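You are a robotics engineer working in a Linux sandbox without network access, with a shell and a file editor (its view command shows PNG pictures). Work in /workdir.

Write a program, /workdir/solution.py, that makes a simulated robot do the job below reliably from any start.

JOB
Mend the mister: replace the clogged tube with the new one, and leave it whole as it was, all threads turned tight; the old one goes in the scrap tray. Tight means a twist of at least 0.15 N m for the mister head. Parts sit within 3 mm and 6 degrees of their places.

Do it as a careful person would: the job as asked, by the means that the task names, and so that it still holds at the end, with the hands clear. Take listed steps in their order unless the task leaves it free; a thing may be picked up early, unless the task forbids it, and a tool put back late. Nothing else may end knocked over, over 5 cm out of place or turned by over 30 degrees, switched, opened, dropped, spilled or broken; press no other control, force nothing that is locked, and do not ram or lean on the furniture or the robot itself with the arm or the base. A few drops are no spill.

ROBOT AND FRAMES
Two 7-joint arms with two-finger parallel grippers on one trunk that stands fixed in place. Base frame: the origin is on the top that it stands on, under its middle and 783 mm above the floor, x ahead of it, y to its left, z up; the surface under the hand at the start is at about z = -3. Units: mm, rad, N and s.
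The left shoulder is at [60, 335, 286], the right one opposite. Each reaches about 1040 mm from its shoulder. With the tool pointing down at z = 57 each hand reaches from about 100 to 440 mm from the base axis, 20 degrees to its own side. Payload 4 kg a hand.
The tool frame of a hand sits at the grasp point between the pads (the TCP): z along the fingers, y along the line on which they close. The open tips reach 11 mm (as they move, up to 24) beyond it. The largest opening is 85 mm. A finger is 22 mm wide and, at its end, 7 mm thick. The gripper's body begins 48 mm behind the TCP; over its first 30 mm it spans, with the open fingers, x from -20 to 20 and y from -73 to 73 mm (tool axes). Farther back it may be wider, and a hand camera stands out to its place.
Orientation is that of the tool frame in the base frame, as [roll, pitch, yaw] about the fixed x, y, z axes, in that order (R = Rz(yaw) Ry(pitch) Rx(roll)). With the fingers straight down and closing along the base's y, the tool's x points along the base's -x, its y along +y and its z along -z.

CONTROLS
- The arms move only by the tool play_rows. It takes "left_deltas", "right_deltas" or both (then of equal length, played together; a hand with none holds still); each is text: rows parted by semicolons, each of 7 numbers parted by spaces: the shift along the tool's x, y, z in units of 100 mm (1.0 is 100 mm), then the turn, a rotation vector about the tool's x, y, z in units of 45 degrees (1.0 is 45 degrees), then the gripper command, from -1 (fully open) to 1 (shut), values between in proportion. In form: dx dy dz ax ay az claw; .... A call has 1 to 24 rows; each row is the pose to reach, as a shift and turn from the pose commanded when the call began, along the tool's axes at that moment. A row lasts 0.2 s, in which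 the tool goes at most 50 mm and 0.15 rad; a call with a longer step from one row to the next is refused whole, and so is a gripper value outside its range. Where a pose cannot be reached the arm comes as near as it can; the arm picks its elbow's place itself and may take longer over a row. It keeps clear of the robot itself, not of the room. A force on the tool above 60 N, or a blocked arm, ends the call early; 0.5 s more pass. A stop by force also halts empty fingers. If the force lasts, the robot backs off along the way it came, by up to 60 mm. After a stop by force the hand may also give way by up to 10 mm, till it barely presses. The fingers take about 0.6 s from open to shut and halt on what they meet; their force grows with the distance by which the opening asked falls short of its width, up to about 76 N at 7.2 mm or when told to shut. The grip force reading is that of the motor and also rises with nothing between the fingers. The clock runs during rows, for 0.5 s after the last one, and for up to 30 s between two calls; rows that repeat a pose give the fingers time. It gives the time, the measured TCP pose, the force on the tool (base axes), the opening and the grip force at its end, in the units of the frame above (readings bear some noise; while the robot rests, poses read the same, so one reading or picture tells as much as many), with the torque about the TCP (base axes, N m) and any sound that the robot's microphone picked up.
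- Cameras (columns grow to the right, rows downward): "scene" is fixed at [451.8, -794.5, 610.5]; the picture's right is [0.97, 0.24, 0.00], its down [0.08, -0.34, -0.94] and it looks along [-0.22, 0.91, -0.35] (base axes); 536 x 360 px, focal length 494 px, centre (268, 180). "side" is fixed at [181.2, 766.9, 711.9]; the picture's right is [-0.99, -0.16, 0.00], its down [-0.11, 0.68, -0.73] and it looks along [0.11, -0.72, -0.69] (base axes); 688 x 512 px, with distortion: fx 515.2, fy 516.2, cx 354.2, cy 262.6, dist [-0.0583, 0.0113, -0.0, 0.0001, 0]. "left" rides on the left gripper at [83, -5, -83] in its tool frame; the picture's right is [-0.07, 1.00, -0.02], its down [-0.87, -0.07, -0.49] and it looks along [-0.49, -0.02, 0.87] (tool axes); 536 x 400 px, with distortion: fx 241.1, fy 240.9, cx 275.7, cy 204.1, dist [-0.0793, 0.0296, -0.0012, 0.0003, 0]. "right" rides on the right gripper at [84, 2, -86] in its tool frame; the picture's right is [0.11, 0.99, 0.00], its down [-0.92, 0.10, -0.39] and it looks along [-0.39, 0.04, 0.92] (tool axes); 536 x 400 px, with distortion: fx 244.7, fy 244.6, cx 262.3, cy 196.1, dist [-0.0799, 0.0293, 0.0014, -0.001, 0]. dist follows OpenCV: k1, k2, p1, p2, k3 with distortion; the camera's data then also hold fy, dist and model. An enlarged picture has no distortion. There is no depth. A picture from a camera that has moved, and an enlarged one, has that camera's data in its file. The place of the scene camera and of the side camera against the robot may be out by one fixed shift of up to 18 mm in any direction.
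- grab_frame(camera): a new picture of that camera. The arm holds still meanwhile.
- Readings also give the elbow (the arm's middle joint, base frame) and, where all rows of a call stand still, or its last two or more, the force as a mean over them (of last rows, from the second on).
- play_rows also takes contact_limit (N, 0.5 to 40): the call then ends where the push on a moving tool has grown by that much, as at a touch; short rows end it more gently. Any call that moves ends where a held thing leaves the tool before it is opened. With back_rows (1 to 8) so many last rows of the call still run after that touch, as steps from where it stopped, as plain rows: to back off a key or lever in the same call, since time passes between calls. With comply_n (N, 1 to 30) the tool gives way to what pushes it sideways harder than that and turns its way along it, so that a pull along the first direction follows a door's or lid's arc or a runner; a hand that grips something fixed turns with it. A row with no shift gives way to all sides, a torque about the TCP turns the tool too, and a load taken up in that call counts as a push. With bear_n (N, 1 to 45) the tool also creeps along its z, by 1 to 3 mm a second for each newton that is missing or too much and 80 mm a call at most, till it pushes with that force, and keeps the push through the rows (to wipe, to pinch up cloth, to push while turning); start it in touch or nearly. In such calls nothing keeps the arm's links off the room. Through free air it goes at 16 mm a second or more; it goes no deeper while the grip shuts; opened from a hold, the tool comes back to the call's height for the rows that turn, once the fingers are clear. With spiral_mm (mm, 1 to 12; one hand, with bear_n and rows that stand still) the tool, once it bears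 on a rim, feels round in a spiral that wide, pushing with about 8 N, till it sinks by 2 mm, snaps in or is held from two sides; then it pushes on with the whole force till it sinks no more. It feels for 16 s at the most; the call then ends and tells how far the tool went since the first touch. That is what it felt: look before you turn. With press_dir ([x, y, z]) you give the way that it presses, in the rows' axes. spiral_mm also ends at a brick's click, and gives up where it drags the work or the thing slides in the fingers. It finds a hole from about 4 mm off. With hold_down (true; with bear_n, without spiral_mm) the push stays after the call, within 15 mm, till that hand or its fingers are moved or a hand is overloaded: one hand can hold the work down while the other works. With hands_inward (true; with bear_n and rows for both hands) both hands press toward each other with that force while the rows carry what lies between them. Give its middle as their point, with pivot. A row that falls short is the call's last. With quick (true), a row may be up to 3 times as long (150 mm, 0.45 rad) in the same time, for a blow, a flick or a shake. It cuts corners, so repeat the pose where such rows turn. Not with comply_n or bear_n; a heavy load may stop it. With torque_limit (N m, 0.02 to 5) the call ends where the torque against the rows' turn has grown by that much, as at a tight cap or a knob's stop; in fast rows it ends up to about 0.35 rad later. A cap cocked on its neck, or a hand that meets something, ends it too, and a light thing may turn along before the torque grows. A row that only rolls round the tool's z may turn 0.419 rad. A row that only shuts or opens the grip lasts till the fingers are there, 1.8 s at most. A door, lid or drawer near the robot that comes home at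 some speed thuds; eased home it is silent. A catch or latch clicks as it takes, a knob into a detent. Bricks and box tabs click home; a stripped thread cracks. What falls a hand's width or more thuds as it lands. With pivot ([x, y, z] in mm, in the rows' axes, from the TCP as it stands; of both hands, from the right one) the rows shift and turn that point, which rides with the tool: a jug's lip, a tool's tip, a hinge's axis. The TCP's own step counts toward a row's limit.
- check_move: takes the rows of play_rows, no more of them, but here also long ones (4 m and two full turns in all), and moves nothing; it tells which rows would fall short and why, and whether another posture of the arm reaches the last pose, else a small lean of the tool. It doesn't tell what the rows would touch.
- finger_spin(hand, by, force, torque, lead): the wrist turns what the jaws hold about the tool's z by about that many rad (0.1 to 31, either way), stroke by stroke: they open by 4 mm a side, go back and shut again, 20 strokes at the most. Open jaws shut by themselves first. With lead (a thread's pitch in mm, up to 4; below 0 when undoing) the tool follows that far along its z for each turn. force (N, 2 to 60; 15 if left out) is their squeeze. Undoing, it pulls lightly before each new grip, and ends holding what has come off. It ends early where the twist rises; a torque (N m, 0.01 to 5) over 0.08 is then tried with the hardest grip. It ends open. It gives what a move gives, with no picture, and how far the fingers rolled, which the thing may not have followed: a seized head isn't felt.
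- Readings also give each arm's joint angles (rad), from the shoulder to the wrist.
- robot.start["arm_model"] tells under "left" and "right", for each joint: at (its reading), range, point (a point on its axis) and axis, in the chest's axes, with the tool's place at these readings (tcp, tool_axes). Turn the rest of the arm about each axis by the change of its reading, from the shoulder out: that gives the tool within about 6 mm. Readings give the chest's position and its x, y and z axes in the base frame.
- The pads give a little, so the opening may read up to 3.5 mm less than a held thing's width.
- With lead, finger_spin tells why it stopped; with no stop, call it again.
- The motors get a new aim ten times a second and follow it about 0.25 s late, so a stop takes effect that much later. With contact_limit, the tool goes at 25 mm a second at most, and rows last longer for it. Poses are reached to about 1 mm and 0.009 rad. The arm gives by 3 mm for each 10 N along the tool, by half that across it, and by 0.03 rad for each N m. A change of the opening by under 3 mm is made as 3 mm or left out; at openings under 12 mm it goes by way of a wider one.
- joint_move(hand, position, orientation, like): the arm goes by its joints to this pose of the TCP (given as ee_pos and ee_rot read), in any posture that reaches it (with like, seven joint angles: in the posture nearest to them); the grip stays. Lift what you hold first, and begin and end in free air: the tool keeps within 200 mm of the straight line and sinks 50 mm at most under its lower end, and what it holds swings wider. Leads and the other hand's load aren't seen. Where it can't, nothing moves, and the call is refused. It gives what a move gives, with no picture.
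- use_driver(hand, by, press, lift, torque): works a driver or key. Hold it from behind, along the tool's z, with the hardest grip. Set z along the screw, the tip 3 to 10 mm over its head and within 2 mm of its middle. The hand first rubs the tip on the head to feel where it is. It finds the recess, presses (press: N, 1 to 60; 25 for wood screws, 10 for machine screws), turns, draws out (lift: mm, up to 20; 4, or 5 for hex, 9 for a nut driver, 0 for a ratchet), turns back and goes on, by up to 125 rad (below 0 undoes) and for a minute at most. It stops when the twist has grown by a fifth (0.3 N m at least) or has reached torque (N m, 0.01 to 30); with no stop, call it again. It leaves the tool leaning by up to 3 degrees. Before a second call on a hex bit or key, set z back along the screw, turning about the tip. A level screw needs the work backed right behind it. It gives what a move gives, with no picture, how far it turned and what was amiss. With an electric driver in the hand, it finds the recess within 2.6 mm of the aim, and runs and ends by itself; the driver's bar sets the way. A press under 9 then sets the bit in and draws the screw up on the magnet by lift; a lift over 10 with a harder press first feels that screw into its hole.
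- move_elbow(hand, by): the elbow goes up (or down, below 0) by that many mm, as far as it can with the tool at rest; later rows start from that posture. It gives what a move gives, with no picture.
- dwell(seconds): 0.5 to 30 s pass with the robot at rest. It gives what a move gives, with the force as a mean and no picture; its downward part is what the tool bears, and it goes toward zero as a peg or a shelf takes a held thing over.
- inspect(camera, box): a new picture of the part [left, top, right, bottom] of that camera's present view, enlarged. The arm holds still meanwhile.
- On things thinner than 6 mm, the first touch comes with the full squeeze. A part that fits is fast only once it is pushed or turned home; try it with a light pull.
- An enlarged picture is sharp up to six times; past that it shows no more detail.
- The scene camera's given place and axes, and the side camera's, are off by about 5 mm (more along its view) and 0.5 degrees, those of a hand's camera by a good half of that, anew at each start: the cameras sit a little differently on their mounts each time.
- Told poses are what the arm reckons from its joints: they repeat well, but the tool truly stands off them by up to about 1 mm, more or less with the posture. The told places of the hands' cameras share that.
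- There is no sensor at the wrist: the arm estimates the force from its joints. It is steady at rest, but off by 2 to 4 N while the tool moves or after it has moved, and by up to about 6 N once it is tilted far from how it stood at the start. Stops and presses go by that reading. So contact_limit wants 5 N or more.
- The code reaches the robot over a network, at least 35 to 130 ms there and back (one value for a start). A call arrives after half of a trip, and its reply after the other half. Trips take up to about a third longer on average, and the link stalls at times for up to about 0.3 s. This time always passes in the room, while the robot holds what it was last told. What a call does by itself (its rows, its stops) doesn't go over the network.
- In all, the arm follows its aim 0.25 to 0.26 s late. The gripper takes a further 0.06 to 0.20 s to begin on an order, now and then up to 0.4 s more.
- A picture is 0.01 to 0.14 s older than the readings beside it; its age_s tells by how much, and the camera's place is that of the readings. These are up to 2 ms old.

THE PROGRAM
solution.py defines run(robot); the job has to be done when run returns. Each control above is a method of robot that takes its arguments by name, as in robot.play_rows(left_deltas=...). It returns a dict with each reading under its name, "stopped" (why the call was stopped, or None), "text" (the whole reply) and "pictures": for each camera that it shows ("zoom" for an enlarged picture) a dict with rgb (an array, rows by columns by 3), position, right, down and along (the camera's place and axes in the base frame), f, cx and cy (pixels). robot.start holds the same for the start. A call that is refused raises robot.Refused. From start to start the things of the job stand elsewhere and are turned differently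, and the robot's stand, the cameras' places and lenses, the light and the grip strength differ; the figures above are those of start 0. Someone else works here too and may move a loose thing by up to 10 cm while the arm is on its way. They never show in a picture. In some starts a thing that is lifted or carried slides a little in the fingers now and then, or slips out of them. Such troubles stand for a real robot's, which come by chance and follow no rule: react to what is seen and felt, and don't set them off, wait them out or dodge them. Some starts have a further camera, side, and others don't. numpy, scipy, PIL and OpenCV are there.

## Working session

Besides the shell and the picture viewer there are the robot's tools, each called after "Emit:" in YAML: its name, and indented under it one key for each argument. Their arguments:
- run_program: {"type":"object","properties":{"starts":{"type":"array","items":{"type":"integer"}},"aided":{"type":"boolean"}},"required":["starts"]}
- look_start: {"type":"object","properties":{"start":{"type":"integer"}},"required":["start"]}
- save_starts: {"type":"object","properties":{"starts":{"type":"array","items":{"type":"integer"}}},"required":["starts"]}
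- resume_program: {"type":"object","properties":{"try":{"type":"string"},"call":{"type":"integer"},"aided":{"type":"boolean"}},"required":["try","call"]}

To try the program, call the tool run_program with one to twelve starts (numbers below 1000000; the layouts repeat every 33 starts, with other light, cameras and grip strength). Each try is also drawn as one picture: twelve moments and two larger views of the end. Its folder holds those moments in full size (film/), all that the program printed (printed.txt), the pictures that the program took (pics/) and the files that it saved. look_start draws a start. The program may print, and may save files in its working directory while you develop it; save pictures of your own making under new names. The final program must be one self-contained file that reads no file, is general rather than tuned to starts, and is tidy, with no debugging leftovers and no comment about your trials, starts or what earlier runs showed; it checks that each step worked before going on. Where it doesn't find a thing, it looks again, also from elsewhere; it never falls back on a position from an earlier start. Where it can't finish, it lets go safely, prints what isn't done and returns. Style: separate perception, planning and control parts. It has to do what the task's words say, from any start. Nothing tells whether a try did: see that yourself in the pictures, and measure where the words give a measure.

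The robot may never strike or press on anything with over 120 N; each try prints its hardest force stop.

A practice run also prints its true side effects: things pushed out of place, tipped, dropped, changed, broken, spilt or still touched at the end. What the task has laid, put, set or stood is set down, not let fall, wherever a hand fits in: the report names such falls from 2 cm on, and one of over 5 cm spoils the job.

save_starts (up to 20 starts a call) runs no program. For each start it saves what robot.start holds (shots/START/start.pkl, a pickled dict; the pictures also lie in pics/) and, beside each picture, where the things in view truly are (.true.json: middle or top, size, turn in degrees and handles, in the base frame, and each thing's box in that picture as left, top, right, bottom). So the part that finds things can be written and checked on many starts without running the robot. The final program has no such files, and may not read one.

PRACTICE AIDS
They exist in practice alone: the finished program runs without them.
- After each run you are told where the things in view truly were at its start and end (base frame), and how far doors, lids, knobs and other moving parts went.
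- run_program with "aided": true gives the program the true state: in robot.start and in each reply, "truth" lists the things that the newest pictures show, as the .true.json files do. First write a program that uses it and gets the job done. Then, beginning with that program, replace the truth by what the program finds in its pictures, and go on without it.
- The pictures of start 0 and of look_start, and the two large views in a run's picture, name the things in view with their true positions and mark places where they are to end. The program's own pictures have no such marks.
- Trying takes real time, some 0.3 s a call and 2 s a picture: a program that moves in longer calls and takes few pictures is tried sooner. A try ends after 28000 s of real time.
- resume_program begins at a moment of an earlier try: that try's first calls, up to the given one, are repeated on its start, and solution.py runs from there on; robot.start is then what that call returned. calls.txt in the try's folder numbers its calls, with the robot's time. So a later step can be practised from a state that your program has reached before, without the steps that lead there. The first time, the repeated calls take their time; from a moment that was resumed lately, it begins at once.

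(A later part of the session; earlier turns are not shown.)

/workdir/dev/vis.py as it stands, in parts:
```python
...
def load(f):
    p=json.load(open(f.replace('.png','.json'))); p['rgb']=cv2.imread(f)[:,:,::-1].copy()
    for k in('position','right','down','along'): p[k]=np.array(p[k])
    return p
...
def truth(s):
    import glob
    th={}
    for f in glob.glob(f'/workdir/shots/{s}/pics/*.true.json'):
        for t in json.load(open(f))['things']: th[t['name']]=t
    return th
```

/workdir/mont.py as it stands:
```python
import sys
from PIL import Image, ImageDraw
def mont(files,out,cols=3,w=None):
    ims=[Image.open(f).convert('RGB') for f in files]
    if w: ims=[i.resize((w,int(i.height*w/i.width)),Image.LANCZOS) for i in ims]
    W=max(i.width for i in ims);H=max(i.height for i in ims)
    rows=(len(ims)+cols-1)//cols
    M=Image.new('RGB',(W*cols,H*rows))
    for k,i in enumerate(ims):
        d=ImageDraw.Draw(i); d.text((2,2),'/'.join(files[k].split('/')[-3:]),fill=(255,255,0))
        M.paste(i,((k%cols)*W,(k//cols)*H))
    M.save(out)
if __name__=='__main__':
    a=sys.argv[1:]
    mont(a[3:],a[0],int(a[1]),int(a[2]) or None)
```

```bash
cd /workdir && python mont.py /tmp/m.png 2 0 shots/0/pics/000_scene.png shots/0/pics/000_side.png shots/0/pics/000_left.png shots/0/pics/000_right.png; cat shots/0/pics/000_side.true.json; echo; cat shots/0/pics/000_side.json; echo; ls runs/*/pics | head -120
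```

```text
{"time_s": 0.0, "things": [{"name": "mister bottle", "centre": [310.0, 132.0, 66.0], "size": [62.0, 62.0, 137.0], "yaw": 161.0, "tilt": 0, "foot_top_z": [-3.0, 134.0], "box": [321, 263, 357, 321]}, {"name": "new tube", "centre": [378.0, 268.0, 78.0], "size": [28.0, 28.0, 149.0], "yaw": -28.0, "tilt": 0, "foot_top_z": [3.0, 152.0], "box": [268, 299, 287, 333]}, {"name": "mister head", "centre": [295.0, 134.0, 154.0], "size": [79.0, 39.0, 64.0], "yaw": -5.0, "tilt": 0, "foot_top_z": [122.0, 186.0], "box": [322, 226, 371, 268]}, {"name": "scrap", "top": [297.0, 335.0, 1.0], "size": [172.0, 64.0], "yaw": -116.0}, {"name": "tube holder", "centre": [378.0, 268.0, 43.0], "size": [51.0, 51.0, 92.0], "yaw": -114.0, "tilt": 0, "foot_top_z": [-3.0, 89.0], "box": [265, 318, 301, 377]}, {"name": "scrap tray", "centre": [297.0, 335.0, 13.0], "size": [178.0, 71.0, 31.0], "yaw": -116.0, "tilt": 0, "foot_top_z": [-3.0, 28.0], "box": [271, 347, 374, 458]}, {"name": "iron rest", "centre": [287.0, -99.0, 11.0], "size": [287.0, 131.0, 28.0], "yaw": -99.0, "tilt": 0, "foot_top_z": [-3.0, 25.0], "box": [317, 180, 414, 278]}, {"name": "lid", "centre": [756.0, 572.0, 382.0], "size": [58.0, 58.0, 40.0], "yaw": -115.0, "tilt": 0, "foot_top_z": [362.0, 402.0]}, {"name": "lint roller", "centre": [549.0, 742.0, 141.0], "size": [219.0, 52.0, 52.0], "yaw": -121.0, "tilt": 0, "foot_top_z": [115.0, 167.0], "handles": [[579.0, 791.0, 141.0]]}, {"name": "white napkin", "centre": [600.0, 168.0, -2.0], "corners": [[743.0, -21.0, -1.0], [780.0, 324.0, -2.0], [439.0, 373.0, -2.0], [403.0, 27.0, -2.0]], "top_z": 0.0, "own_corners": [[439.0, 373.0, -2.0], [403.0, 27.0, -2.0], [743.0, -21.0, -1.0], [780.0, 324.0, -2.0]], "lies_open": 1.0, "box": [53, 232, 304, 413]}]}
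{"position": [181.2, 766.9, 711.9], "right": [-0.9879, -0.1552, 0.0], "down": [-0.1068, 0.6795, -0.7259], "along": [0.1127, -0.7171, -0.6878], "f": 515.2, "cx": 354.2, "cy": 262.6, "fy": 516.2, "dist": [-0.0583, 0.0113, -0.0, 0.0001, 0], "model": "radial", "age_s": 0.039}
runs/003_start0/pics:
000_left.json
000_left.png
000_right.json
000_right.png
000_scene.json
000_scene.png
000_side.json
000_side.png
001_zoom.json
001_zoom.png
002_zoom.json
002_zoom.png
003_zoom.json
003_zoom.png
004_zoom.json
004_zoom.png
005_zoom.json
005_zoom.png
006_zoom.json
006_zoom.png

runs/004_start0/pics:
000_left.json
000_left.png
000_right.json
000_right.png
000_scene.json
000_scene.png
000_side.json
000_side.png
002_scene.json
002_scene.png
003_zoom.json
003_zoom.png
005_zoom.json
005_zoom.png
007_zoom.json
007_zoom.png
010_zoom.json
010_zoom.png
012_zoom.json
012_zoom.png
014_zoom.json
014_zoom.png
016_zoom.json
016_zoom.png
017_side.json
017_side.png
018_zoom.json
018_zoom.png
021_zoom.json
021_zoom.png

runs/005_start0/pics:
000_left.json
000_left.png
000_right.json
000_right.png
000_scene.json
000_scene.png
000_side.json
000_side.png
006_right.json
006_right.png
007_zoom.json
007_zoom.png
008_right.json
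008_right.png
009_zoom.json
009_zoom.png
010_right.json
010_right.png
011_zoom.json
011_zoom.png
012_right.json
012_right.png
013_zoom.json
013_zoom.png
016_right.json
016_right.png
017_side.json
017_side.png
018_zoom.json
018_zoom.png
022_left.json
022_left.png
024_zoom.json
024_zoom.png
026_zoom.json
026_zoom.png
027_left.json
027_left.png
028_right.json
028_right.png

runs/006_start0/pics:
000_left.json
000_left.png
000_right.json
000_right.png
000_scene.json
000_scene.png
000_side.json
000_side.png
006_right.json
006_right.png
013_side.json
013_side.png
014_zoom.json
014_zoom.png
016_right.json
016_right.png
019_right.json
019_right.png
021_right.json
021_right.png
023_right.json
023_right.png
025_right.json
```

View /tmp/m.png

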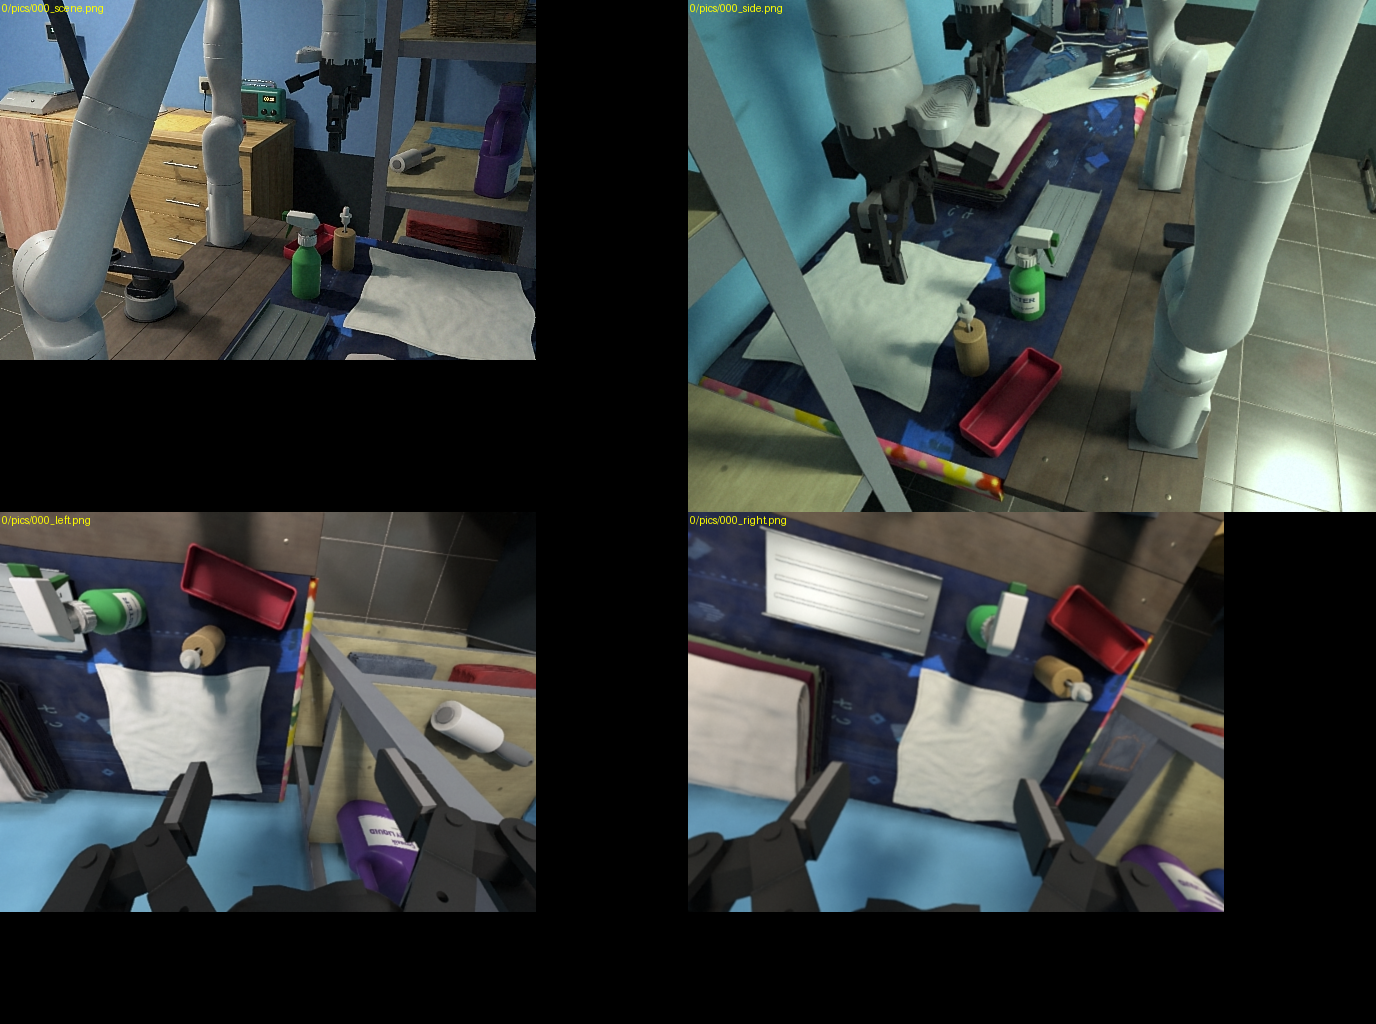

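```bash
cd /workdir; ls runs/007_start0/pics runs/008_start0/pics runs/009_start0/pics | grep png | tr '\n' ' '; python mont.py /tmp/m.png 4 380 runs/005_start0/pics/{006_right,016_right,022_left,024_zoom,027_left,028_right}.png $(ls runs/007_start0/pics/*.png | grep -v 000_ | head -6)
```

```text
027_zoom.png 039_right.png 044_right.png 049_right.png 060_right.png 064_right.png 069_right.png 070_right.png 074_right.png 075_side.png 076_zoom.png 083_zoom.png 084_right.png 085_zoom.png 089_left.png 090_zoom.png 099_right.png 102_right.png 103_left.png 104_zoom.png 106_zoom.png 109_right.png 110_zoom.png 124_right.png 127_right.png 129_right.png 131_right.png 133_right.png 136_right.png 138_right.png 
```

View /tmp/m.png

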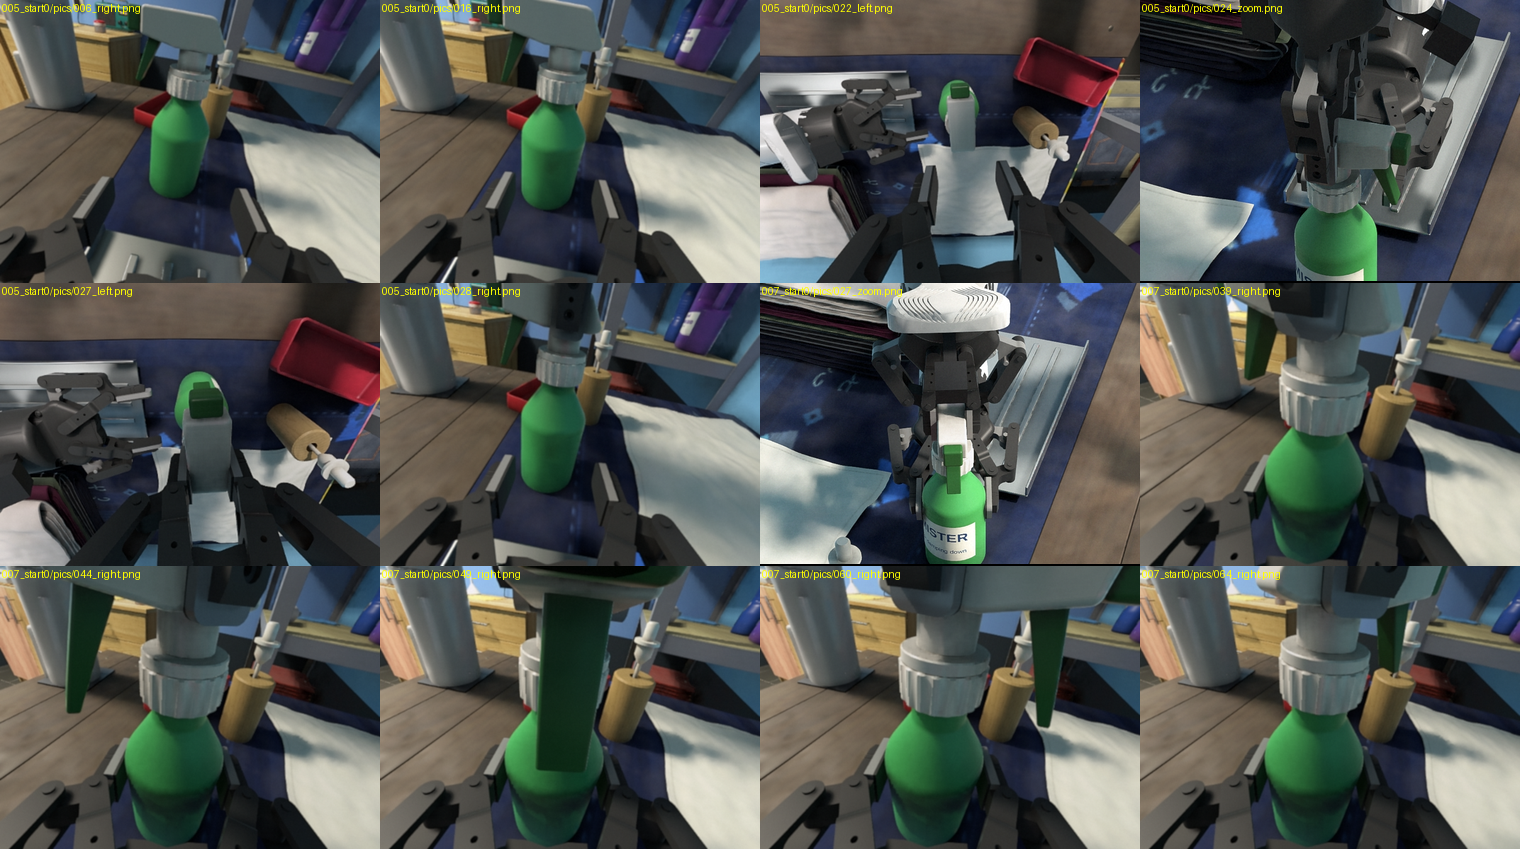

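```bash
cd /workdir && python mont.py /tmp/m.png 4 380 $(ls runs/008_start0/pics/*.png runs/009_start0/pics/*.png | grep -v 000_ | head -16)
```

```text
(no output)
```

View /tmp/m.png

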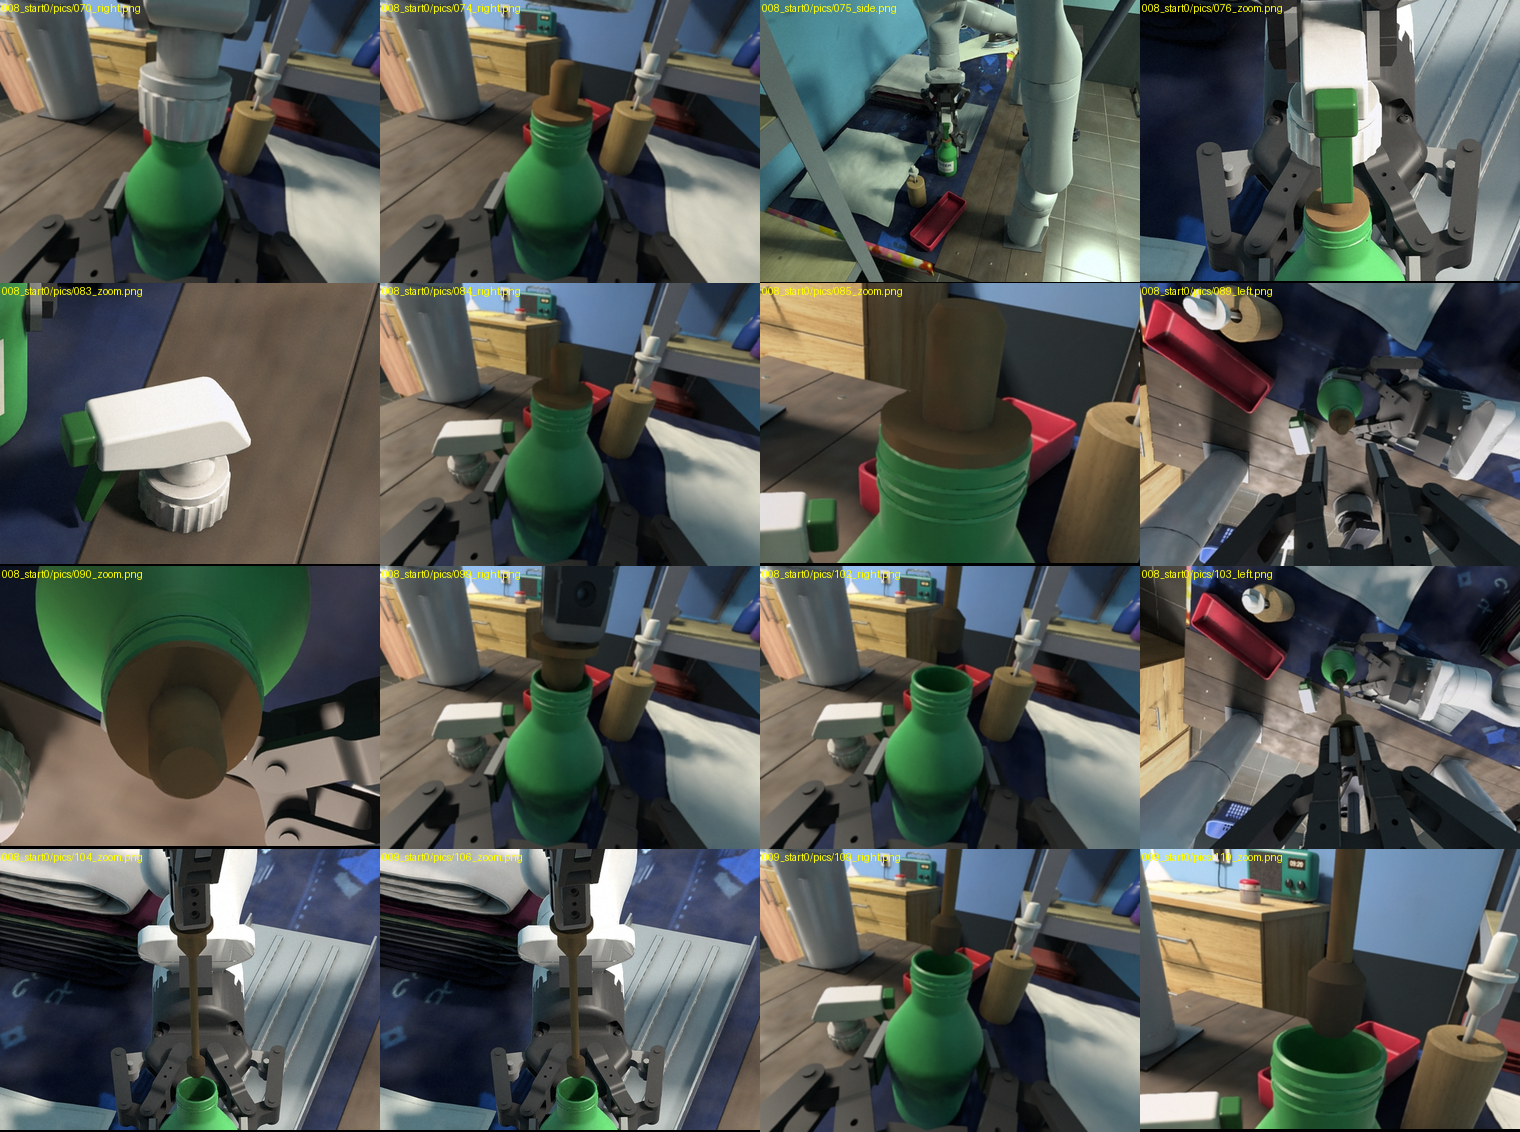

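```bash
cd /workdir && python - <<'E'
import pickle,sys,numpy as np
sys.path.insert(0,'dev')
from vis import truth
for s in range(33):
    d=pickle.load(open(f'shots/{s}/start.pkl','rb')); t=truth(s)
    g=lambda n:[int(v) for v in t[n]['centre'][:2]] if n in t else None
    print(s,'side' in d['pictures'],np.round(d['left_ee_pos']).astype(int),np.round(d['right_ee_pos']).astype(int),'q7',d['left_joint angles'][6],d['right_joint angles'][6],'B',g('mister bottle'),'H',g('tube holder'),'T',g('scrap tray'),'I',g('iron rest'))
print(d['arm_model']['left'])
E
cat dev/e3.py dev/e7.py dev/e8.py; head -12 runs/005_start0/calls.txt | cut -c1-260
```

```text
0 True [377 391 377] [370  70 370] q7 -2.944 2.248 B [310, 132] H [378, 268] T [297, 335] I [287, -99]
1 True [334 429 406] [371  59 363] q7 -2.779 2.232 B [357, 219] H [348, 366] T [231, 374] I [275, -77]
2 True [415 496 389] [376  16 339] q7 -2.567 2.32 B [312, 206] H [275, 397] T None I [301, -48]
3 True [258 381 403] [375  28 285] q7 -2.534 2.311 B [340, 193] H [283, 321] T [188, 323] I [324, -101]
4 True [355 516 392] [375  18 359] q7 -2.525 2.316 B [279, 337] H [334, 535] T [239, 546] I [282, 137]
5 True [366 509 398] [376  21 279] q7 -2.555 2.293 B [236, 219] H [232, 483] T None I [273, 4]
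6 True [374 483 376] [376  18 304] q7 -2.642 2.325 B [260, 351] H [242, 537] T [138, 531] I [290, 74]
7 True [299 349 341] [376  15 384] q7 -2.33 2.32 B [273, 78] H [351, 187] T [248, 268] I [282, -207]
8 True [255 383 337] [372  58 356] q7 2.456 2.234 B [213, 90] H [316, 243] T [188, 308] I [267, -154]
9 True [275 368 347] [373  47 283] q7 -2.358 2.283 B [328, 149] H [341, 266] T [239, 274] I [279, -194]
10 True [350 416 411] [371  62 281] q7 -2.848 2.244 B [258, 158] H [283, 332] T [183, 311] I [291, -103]
11 True [337 313 395] [376   0 352] q7 2.51 2.34 B [282, 56] H [218, 157] T [200, 293] I [307, -150]
12 True [324 436 426] [375  24 366] q7 -2.604 2.302 B [340, 203] H [346, 411] T [248, 372] I [304, -53]
13 True [315 335 403] [372  57 358] q7 2.642 2.236 B [284, 157] H [347, 312] T [259, 322] I [263, -122]
14 True [329 183 379] [373 -50 332] q7 2.648 2.384 B [323, -6] H [380, 119] T [246, 253] I [249, -195]
15 True [279 366 336] [458  40 360] q7 -2.197 2.368 B [280, 70] H [292, 201] T [212, 307] I [262, -151]
16 True [388 381 427] [376 -12 387] q7 -2.978 2.358 B [366, 131] H [348, 202] T None I [356, -176]
17 True [324 327 409] [376   7 357] q7 -2.951 2.339 B [299, 72] H [379, 151] T [282, 256] I [278, -183]
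18 True [297 455 412] [376   9 353] q7 -2.569 2.335 B [290, 220] H [330, 321] T [247, 376] I [247, -61]
19 True [310 447 421] [376   5 291] q7 -2.499 2.321 B [301, 110] H [280, 357] T [192, 357] I [275, -78]
20 True [349 299 351] [372 -58 360] q7 2.58 2.382 B [256, 4] H [354, 153] T [235, 269] I [256, -174]
21 True [361 406 428] [377   4 332] q7 -2.89 2.346 B [281, 67] H [313, 213] T None I [314, -114]
22 True [395 487 402] [374  39 307] q7 -2.62 2.307 B [204, 414] H [223, 558] T None I [245, 156]
23 True [386 382 319] [375 -34 329] q7 -2.946 2.361 B [246, 36] H [309, 210] T [207, 279] I [266, -151]
24 True [255 382 364] [371  59 376] q7 -2.67 2.234 B [269, 129] H [272, 330] T [182, 330] I [245, -112]
25 True [285 361 304] [376 -22 383] q7 -2.267 2.377 B [305, 81] H [332, 197] T [245, 258] I [278, -198]
26 True [286 360 429] [459  20 366] q7 -2.723 2.424 B [295, 83] H [326, 287] T [205, 309] I [314, -118]
27 True [354 294 363] [458 -41 360] q7 2.608 2.327 B [289, 43] H [283, 124] T [229, 279] I [282, -171]
28 True [446 469 324] [376  19 325] q7 -2.628 2.309 B [323, 138] H [256, 344] T None I [338, -140]
29 True [221 304 321] [376  -8 328] q7 2.367 2.354 B [272, 80] H [339, 266] T [233, 270] I [283, -147]
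30 True [326 434 425] [377   8 319] q7 -2.738 2.335 B [293, 136] H [383, 268] T [295, 324] I [284, -94]
31 True [318 441 419] [369  72 326] q7 -2.67 2.386 B [363, 161] H [356, 299] T [256, 307] I [273, -140]
32 True [268 374 381] [374  36 328] q7 -2.36 2.313 B [242, 122] H [300, 283] T [206, 281] I [283, -140]
{'at': [-1.49453, -0.41504, -0.7381, 1.80903, -0.27489, 1.64358, -2.36038], 'range': [[-3.05433, 3.05433], [-2.19911, 2.19911], [-3.05433, 3.05433], [0.03491, 2.53073], [-3.05433, 3.05433], [-2.04204, 2.04204], [-3.05433, 3.05433]], 'point': [[60.0, 330.0, -128.3], [54.6, 330.4, 0.0], [41.8, 246.3, 192.6], [39.8, 157.5, 383.3], [192.0, 299.3, 397.0], [267.3, 373.4, 404.9], [267.5, 373.5, 237.4]], 'axis': [[0.0, 0.0, -1.0], [-0.9971, 0.0762, 0.0], [-0.0307, -0.402, 0.9151], [-0.6907, 0.6703, 0.2713], [0.7093, 0.701, 0.074], [-0.7029, 0.7112, 0.0007], [0.0004, 0.0014, -1.0]], 'slides': [False, False, False, False, False, False, False], 'tcp': [267.5, 373.7, 95.4], 'tool_axes': [[-1.0, 0.0017, -0.0004], [0.0017, 1.0, 0.0014], [0.0004, 0.0014, -1.0]]}
def tr(b,*names):
    for n in names:
        t=b.truth.get(n)
        if t: print('    ',n,t['centre'],t['yaw'],t['tilt'],t['foot_top_z'])
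def run(robot):
    b=Bot(robot); L=Chain(robot.start,'left'); Rr=Chain(robot.start,'right')
    B=np.array([310,132,-3.]); T=np.array([378,268,-3.])
    az=np.radians(100); R=aim(az,np.radians(12)); u=np.array([np.cos(az),np.sin(az),0])
    p=B-u*70+[0,0,230]; q=Rr.best(p,R)[0]; print(q)
    b.jmove('right',p,R,q); b.show('right','jm')
    b.move('right',B-u*70+[0,0,80],R); b.show('right')
    b.move('right',B-u*6+[0,0,73],R,step=15); b.show('right')
    b.grip('right',58); b.show('right')
    b.note(robot.grab_frame(camera='right'))
    Rh=Rz(np.radians(-5))@DOWN
    b.grip('left',45)
    p=B+[0,0,260]; q=L.best(p,Rh,cost=lambda q:-q[:,6])[0]; print(q)
    b.jmove('left',p,Rh,q); b.show('left','jm')
    b.move('left',B+[0,0,186],Rh,step=15); b.show('left')
    b.grip('left',0); b.show('left')
    b.zoom('side',B+[0,0,160],260)
    for i in range(5):
        b.rows('left',[[0,0,0,0,0,-k*0.2,1] for k in range(1,6)]); b.show('left'); b.show('right','      ')
        b.note(robot.grab_frame(camera='right')); tr(b,'mister head','mister bottle')
    b.zoom('side',B+[0,0,160],260)
def run(robot):
    b=Bot(robot)
    b.note(robot.dwell(seconds=0.5))
    b.claw={'left':1,'right':1-2*58/85}
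    for k in range(3):
        p,R=b.pose('left')
        b.grip('left',42); b.move('left',[310.2,132.5,p[2]+35])
        b.rows('left',[[0,0,0,0,0,-j*np.pi/8,b.claw['left']] for j in range(1,9)])
        b.move('left',[310.2,132.5,186-1.5*k],step=15); b.grip('left',0); b.brief('left','regrip')
        r=b.rows('left',[[0,0,j*3/48,0,0,j*np.pi/24,1] for j in range(1,25)],torque_limit=0.3); b.brief('left')
        b.note(robot.grab_frame(camera='right')); tr(b,'mister head','mister bottle')
    for i in range(6):
        b.note(robot.dwell(seconds=0.5)); b.brief('left');b.brief('right','  ')
        b.note(robot.grab_frame(camera='right')); tr(b,'mister head','mister bottle')
        b.rows('left',[[0,0,0,0,0,j*.02,1] for j in range(1,4)])
def run(robot):
    b=Bot(robot)
    b.note(robot.dwell(seconds=0.5))
    b.claw={'left':1,'right':1-2*58/85}
    def st(a):
        r=b.rows('left',[[0,0,0,0,0,a,1]]*2); print(r['left_ee_rot'][2],r['left_moment'][2],r['right_moment'][2],r['right_ee_rot'][2],[l for l in r['text'].split('\n') if not l.startswith(('left','right','chest','t:'))],end=' | ')
    for i in range(16): st(-0.012)
    b.note(robot.grab_frame(camera='right')); tr(b,'mister head','mister bottle')
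    b.grip('right',0); b.brief('right')
    for i in range(26): st(0.012 if i<14 else .04)
    b.note(robot.grab_frame(camera='right')); tr(b,'mister head','mister bottle')
1 1.1 s play_rows
2 3.0 s play_rows
3 8.2 s play_rows
4 8.3 s grab_frame
5 8.3 s inspect
6 8.4 s grab_frame
7 8.5 s inspect
8 8.6 s grab_frame
9 8.7 s inspect
10 8.7 s grab_frame
11 8.8 s inspect
12 10.0 s play_rows
```

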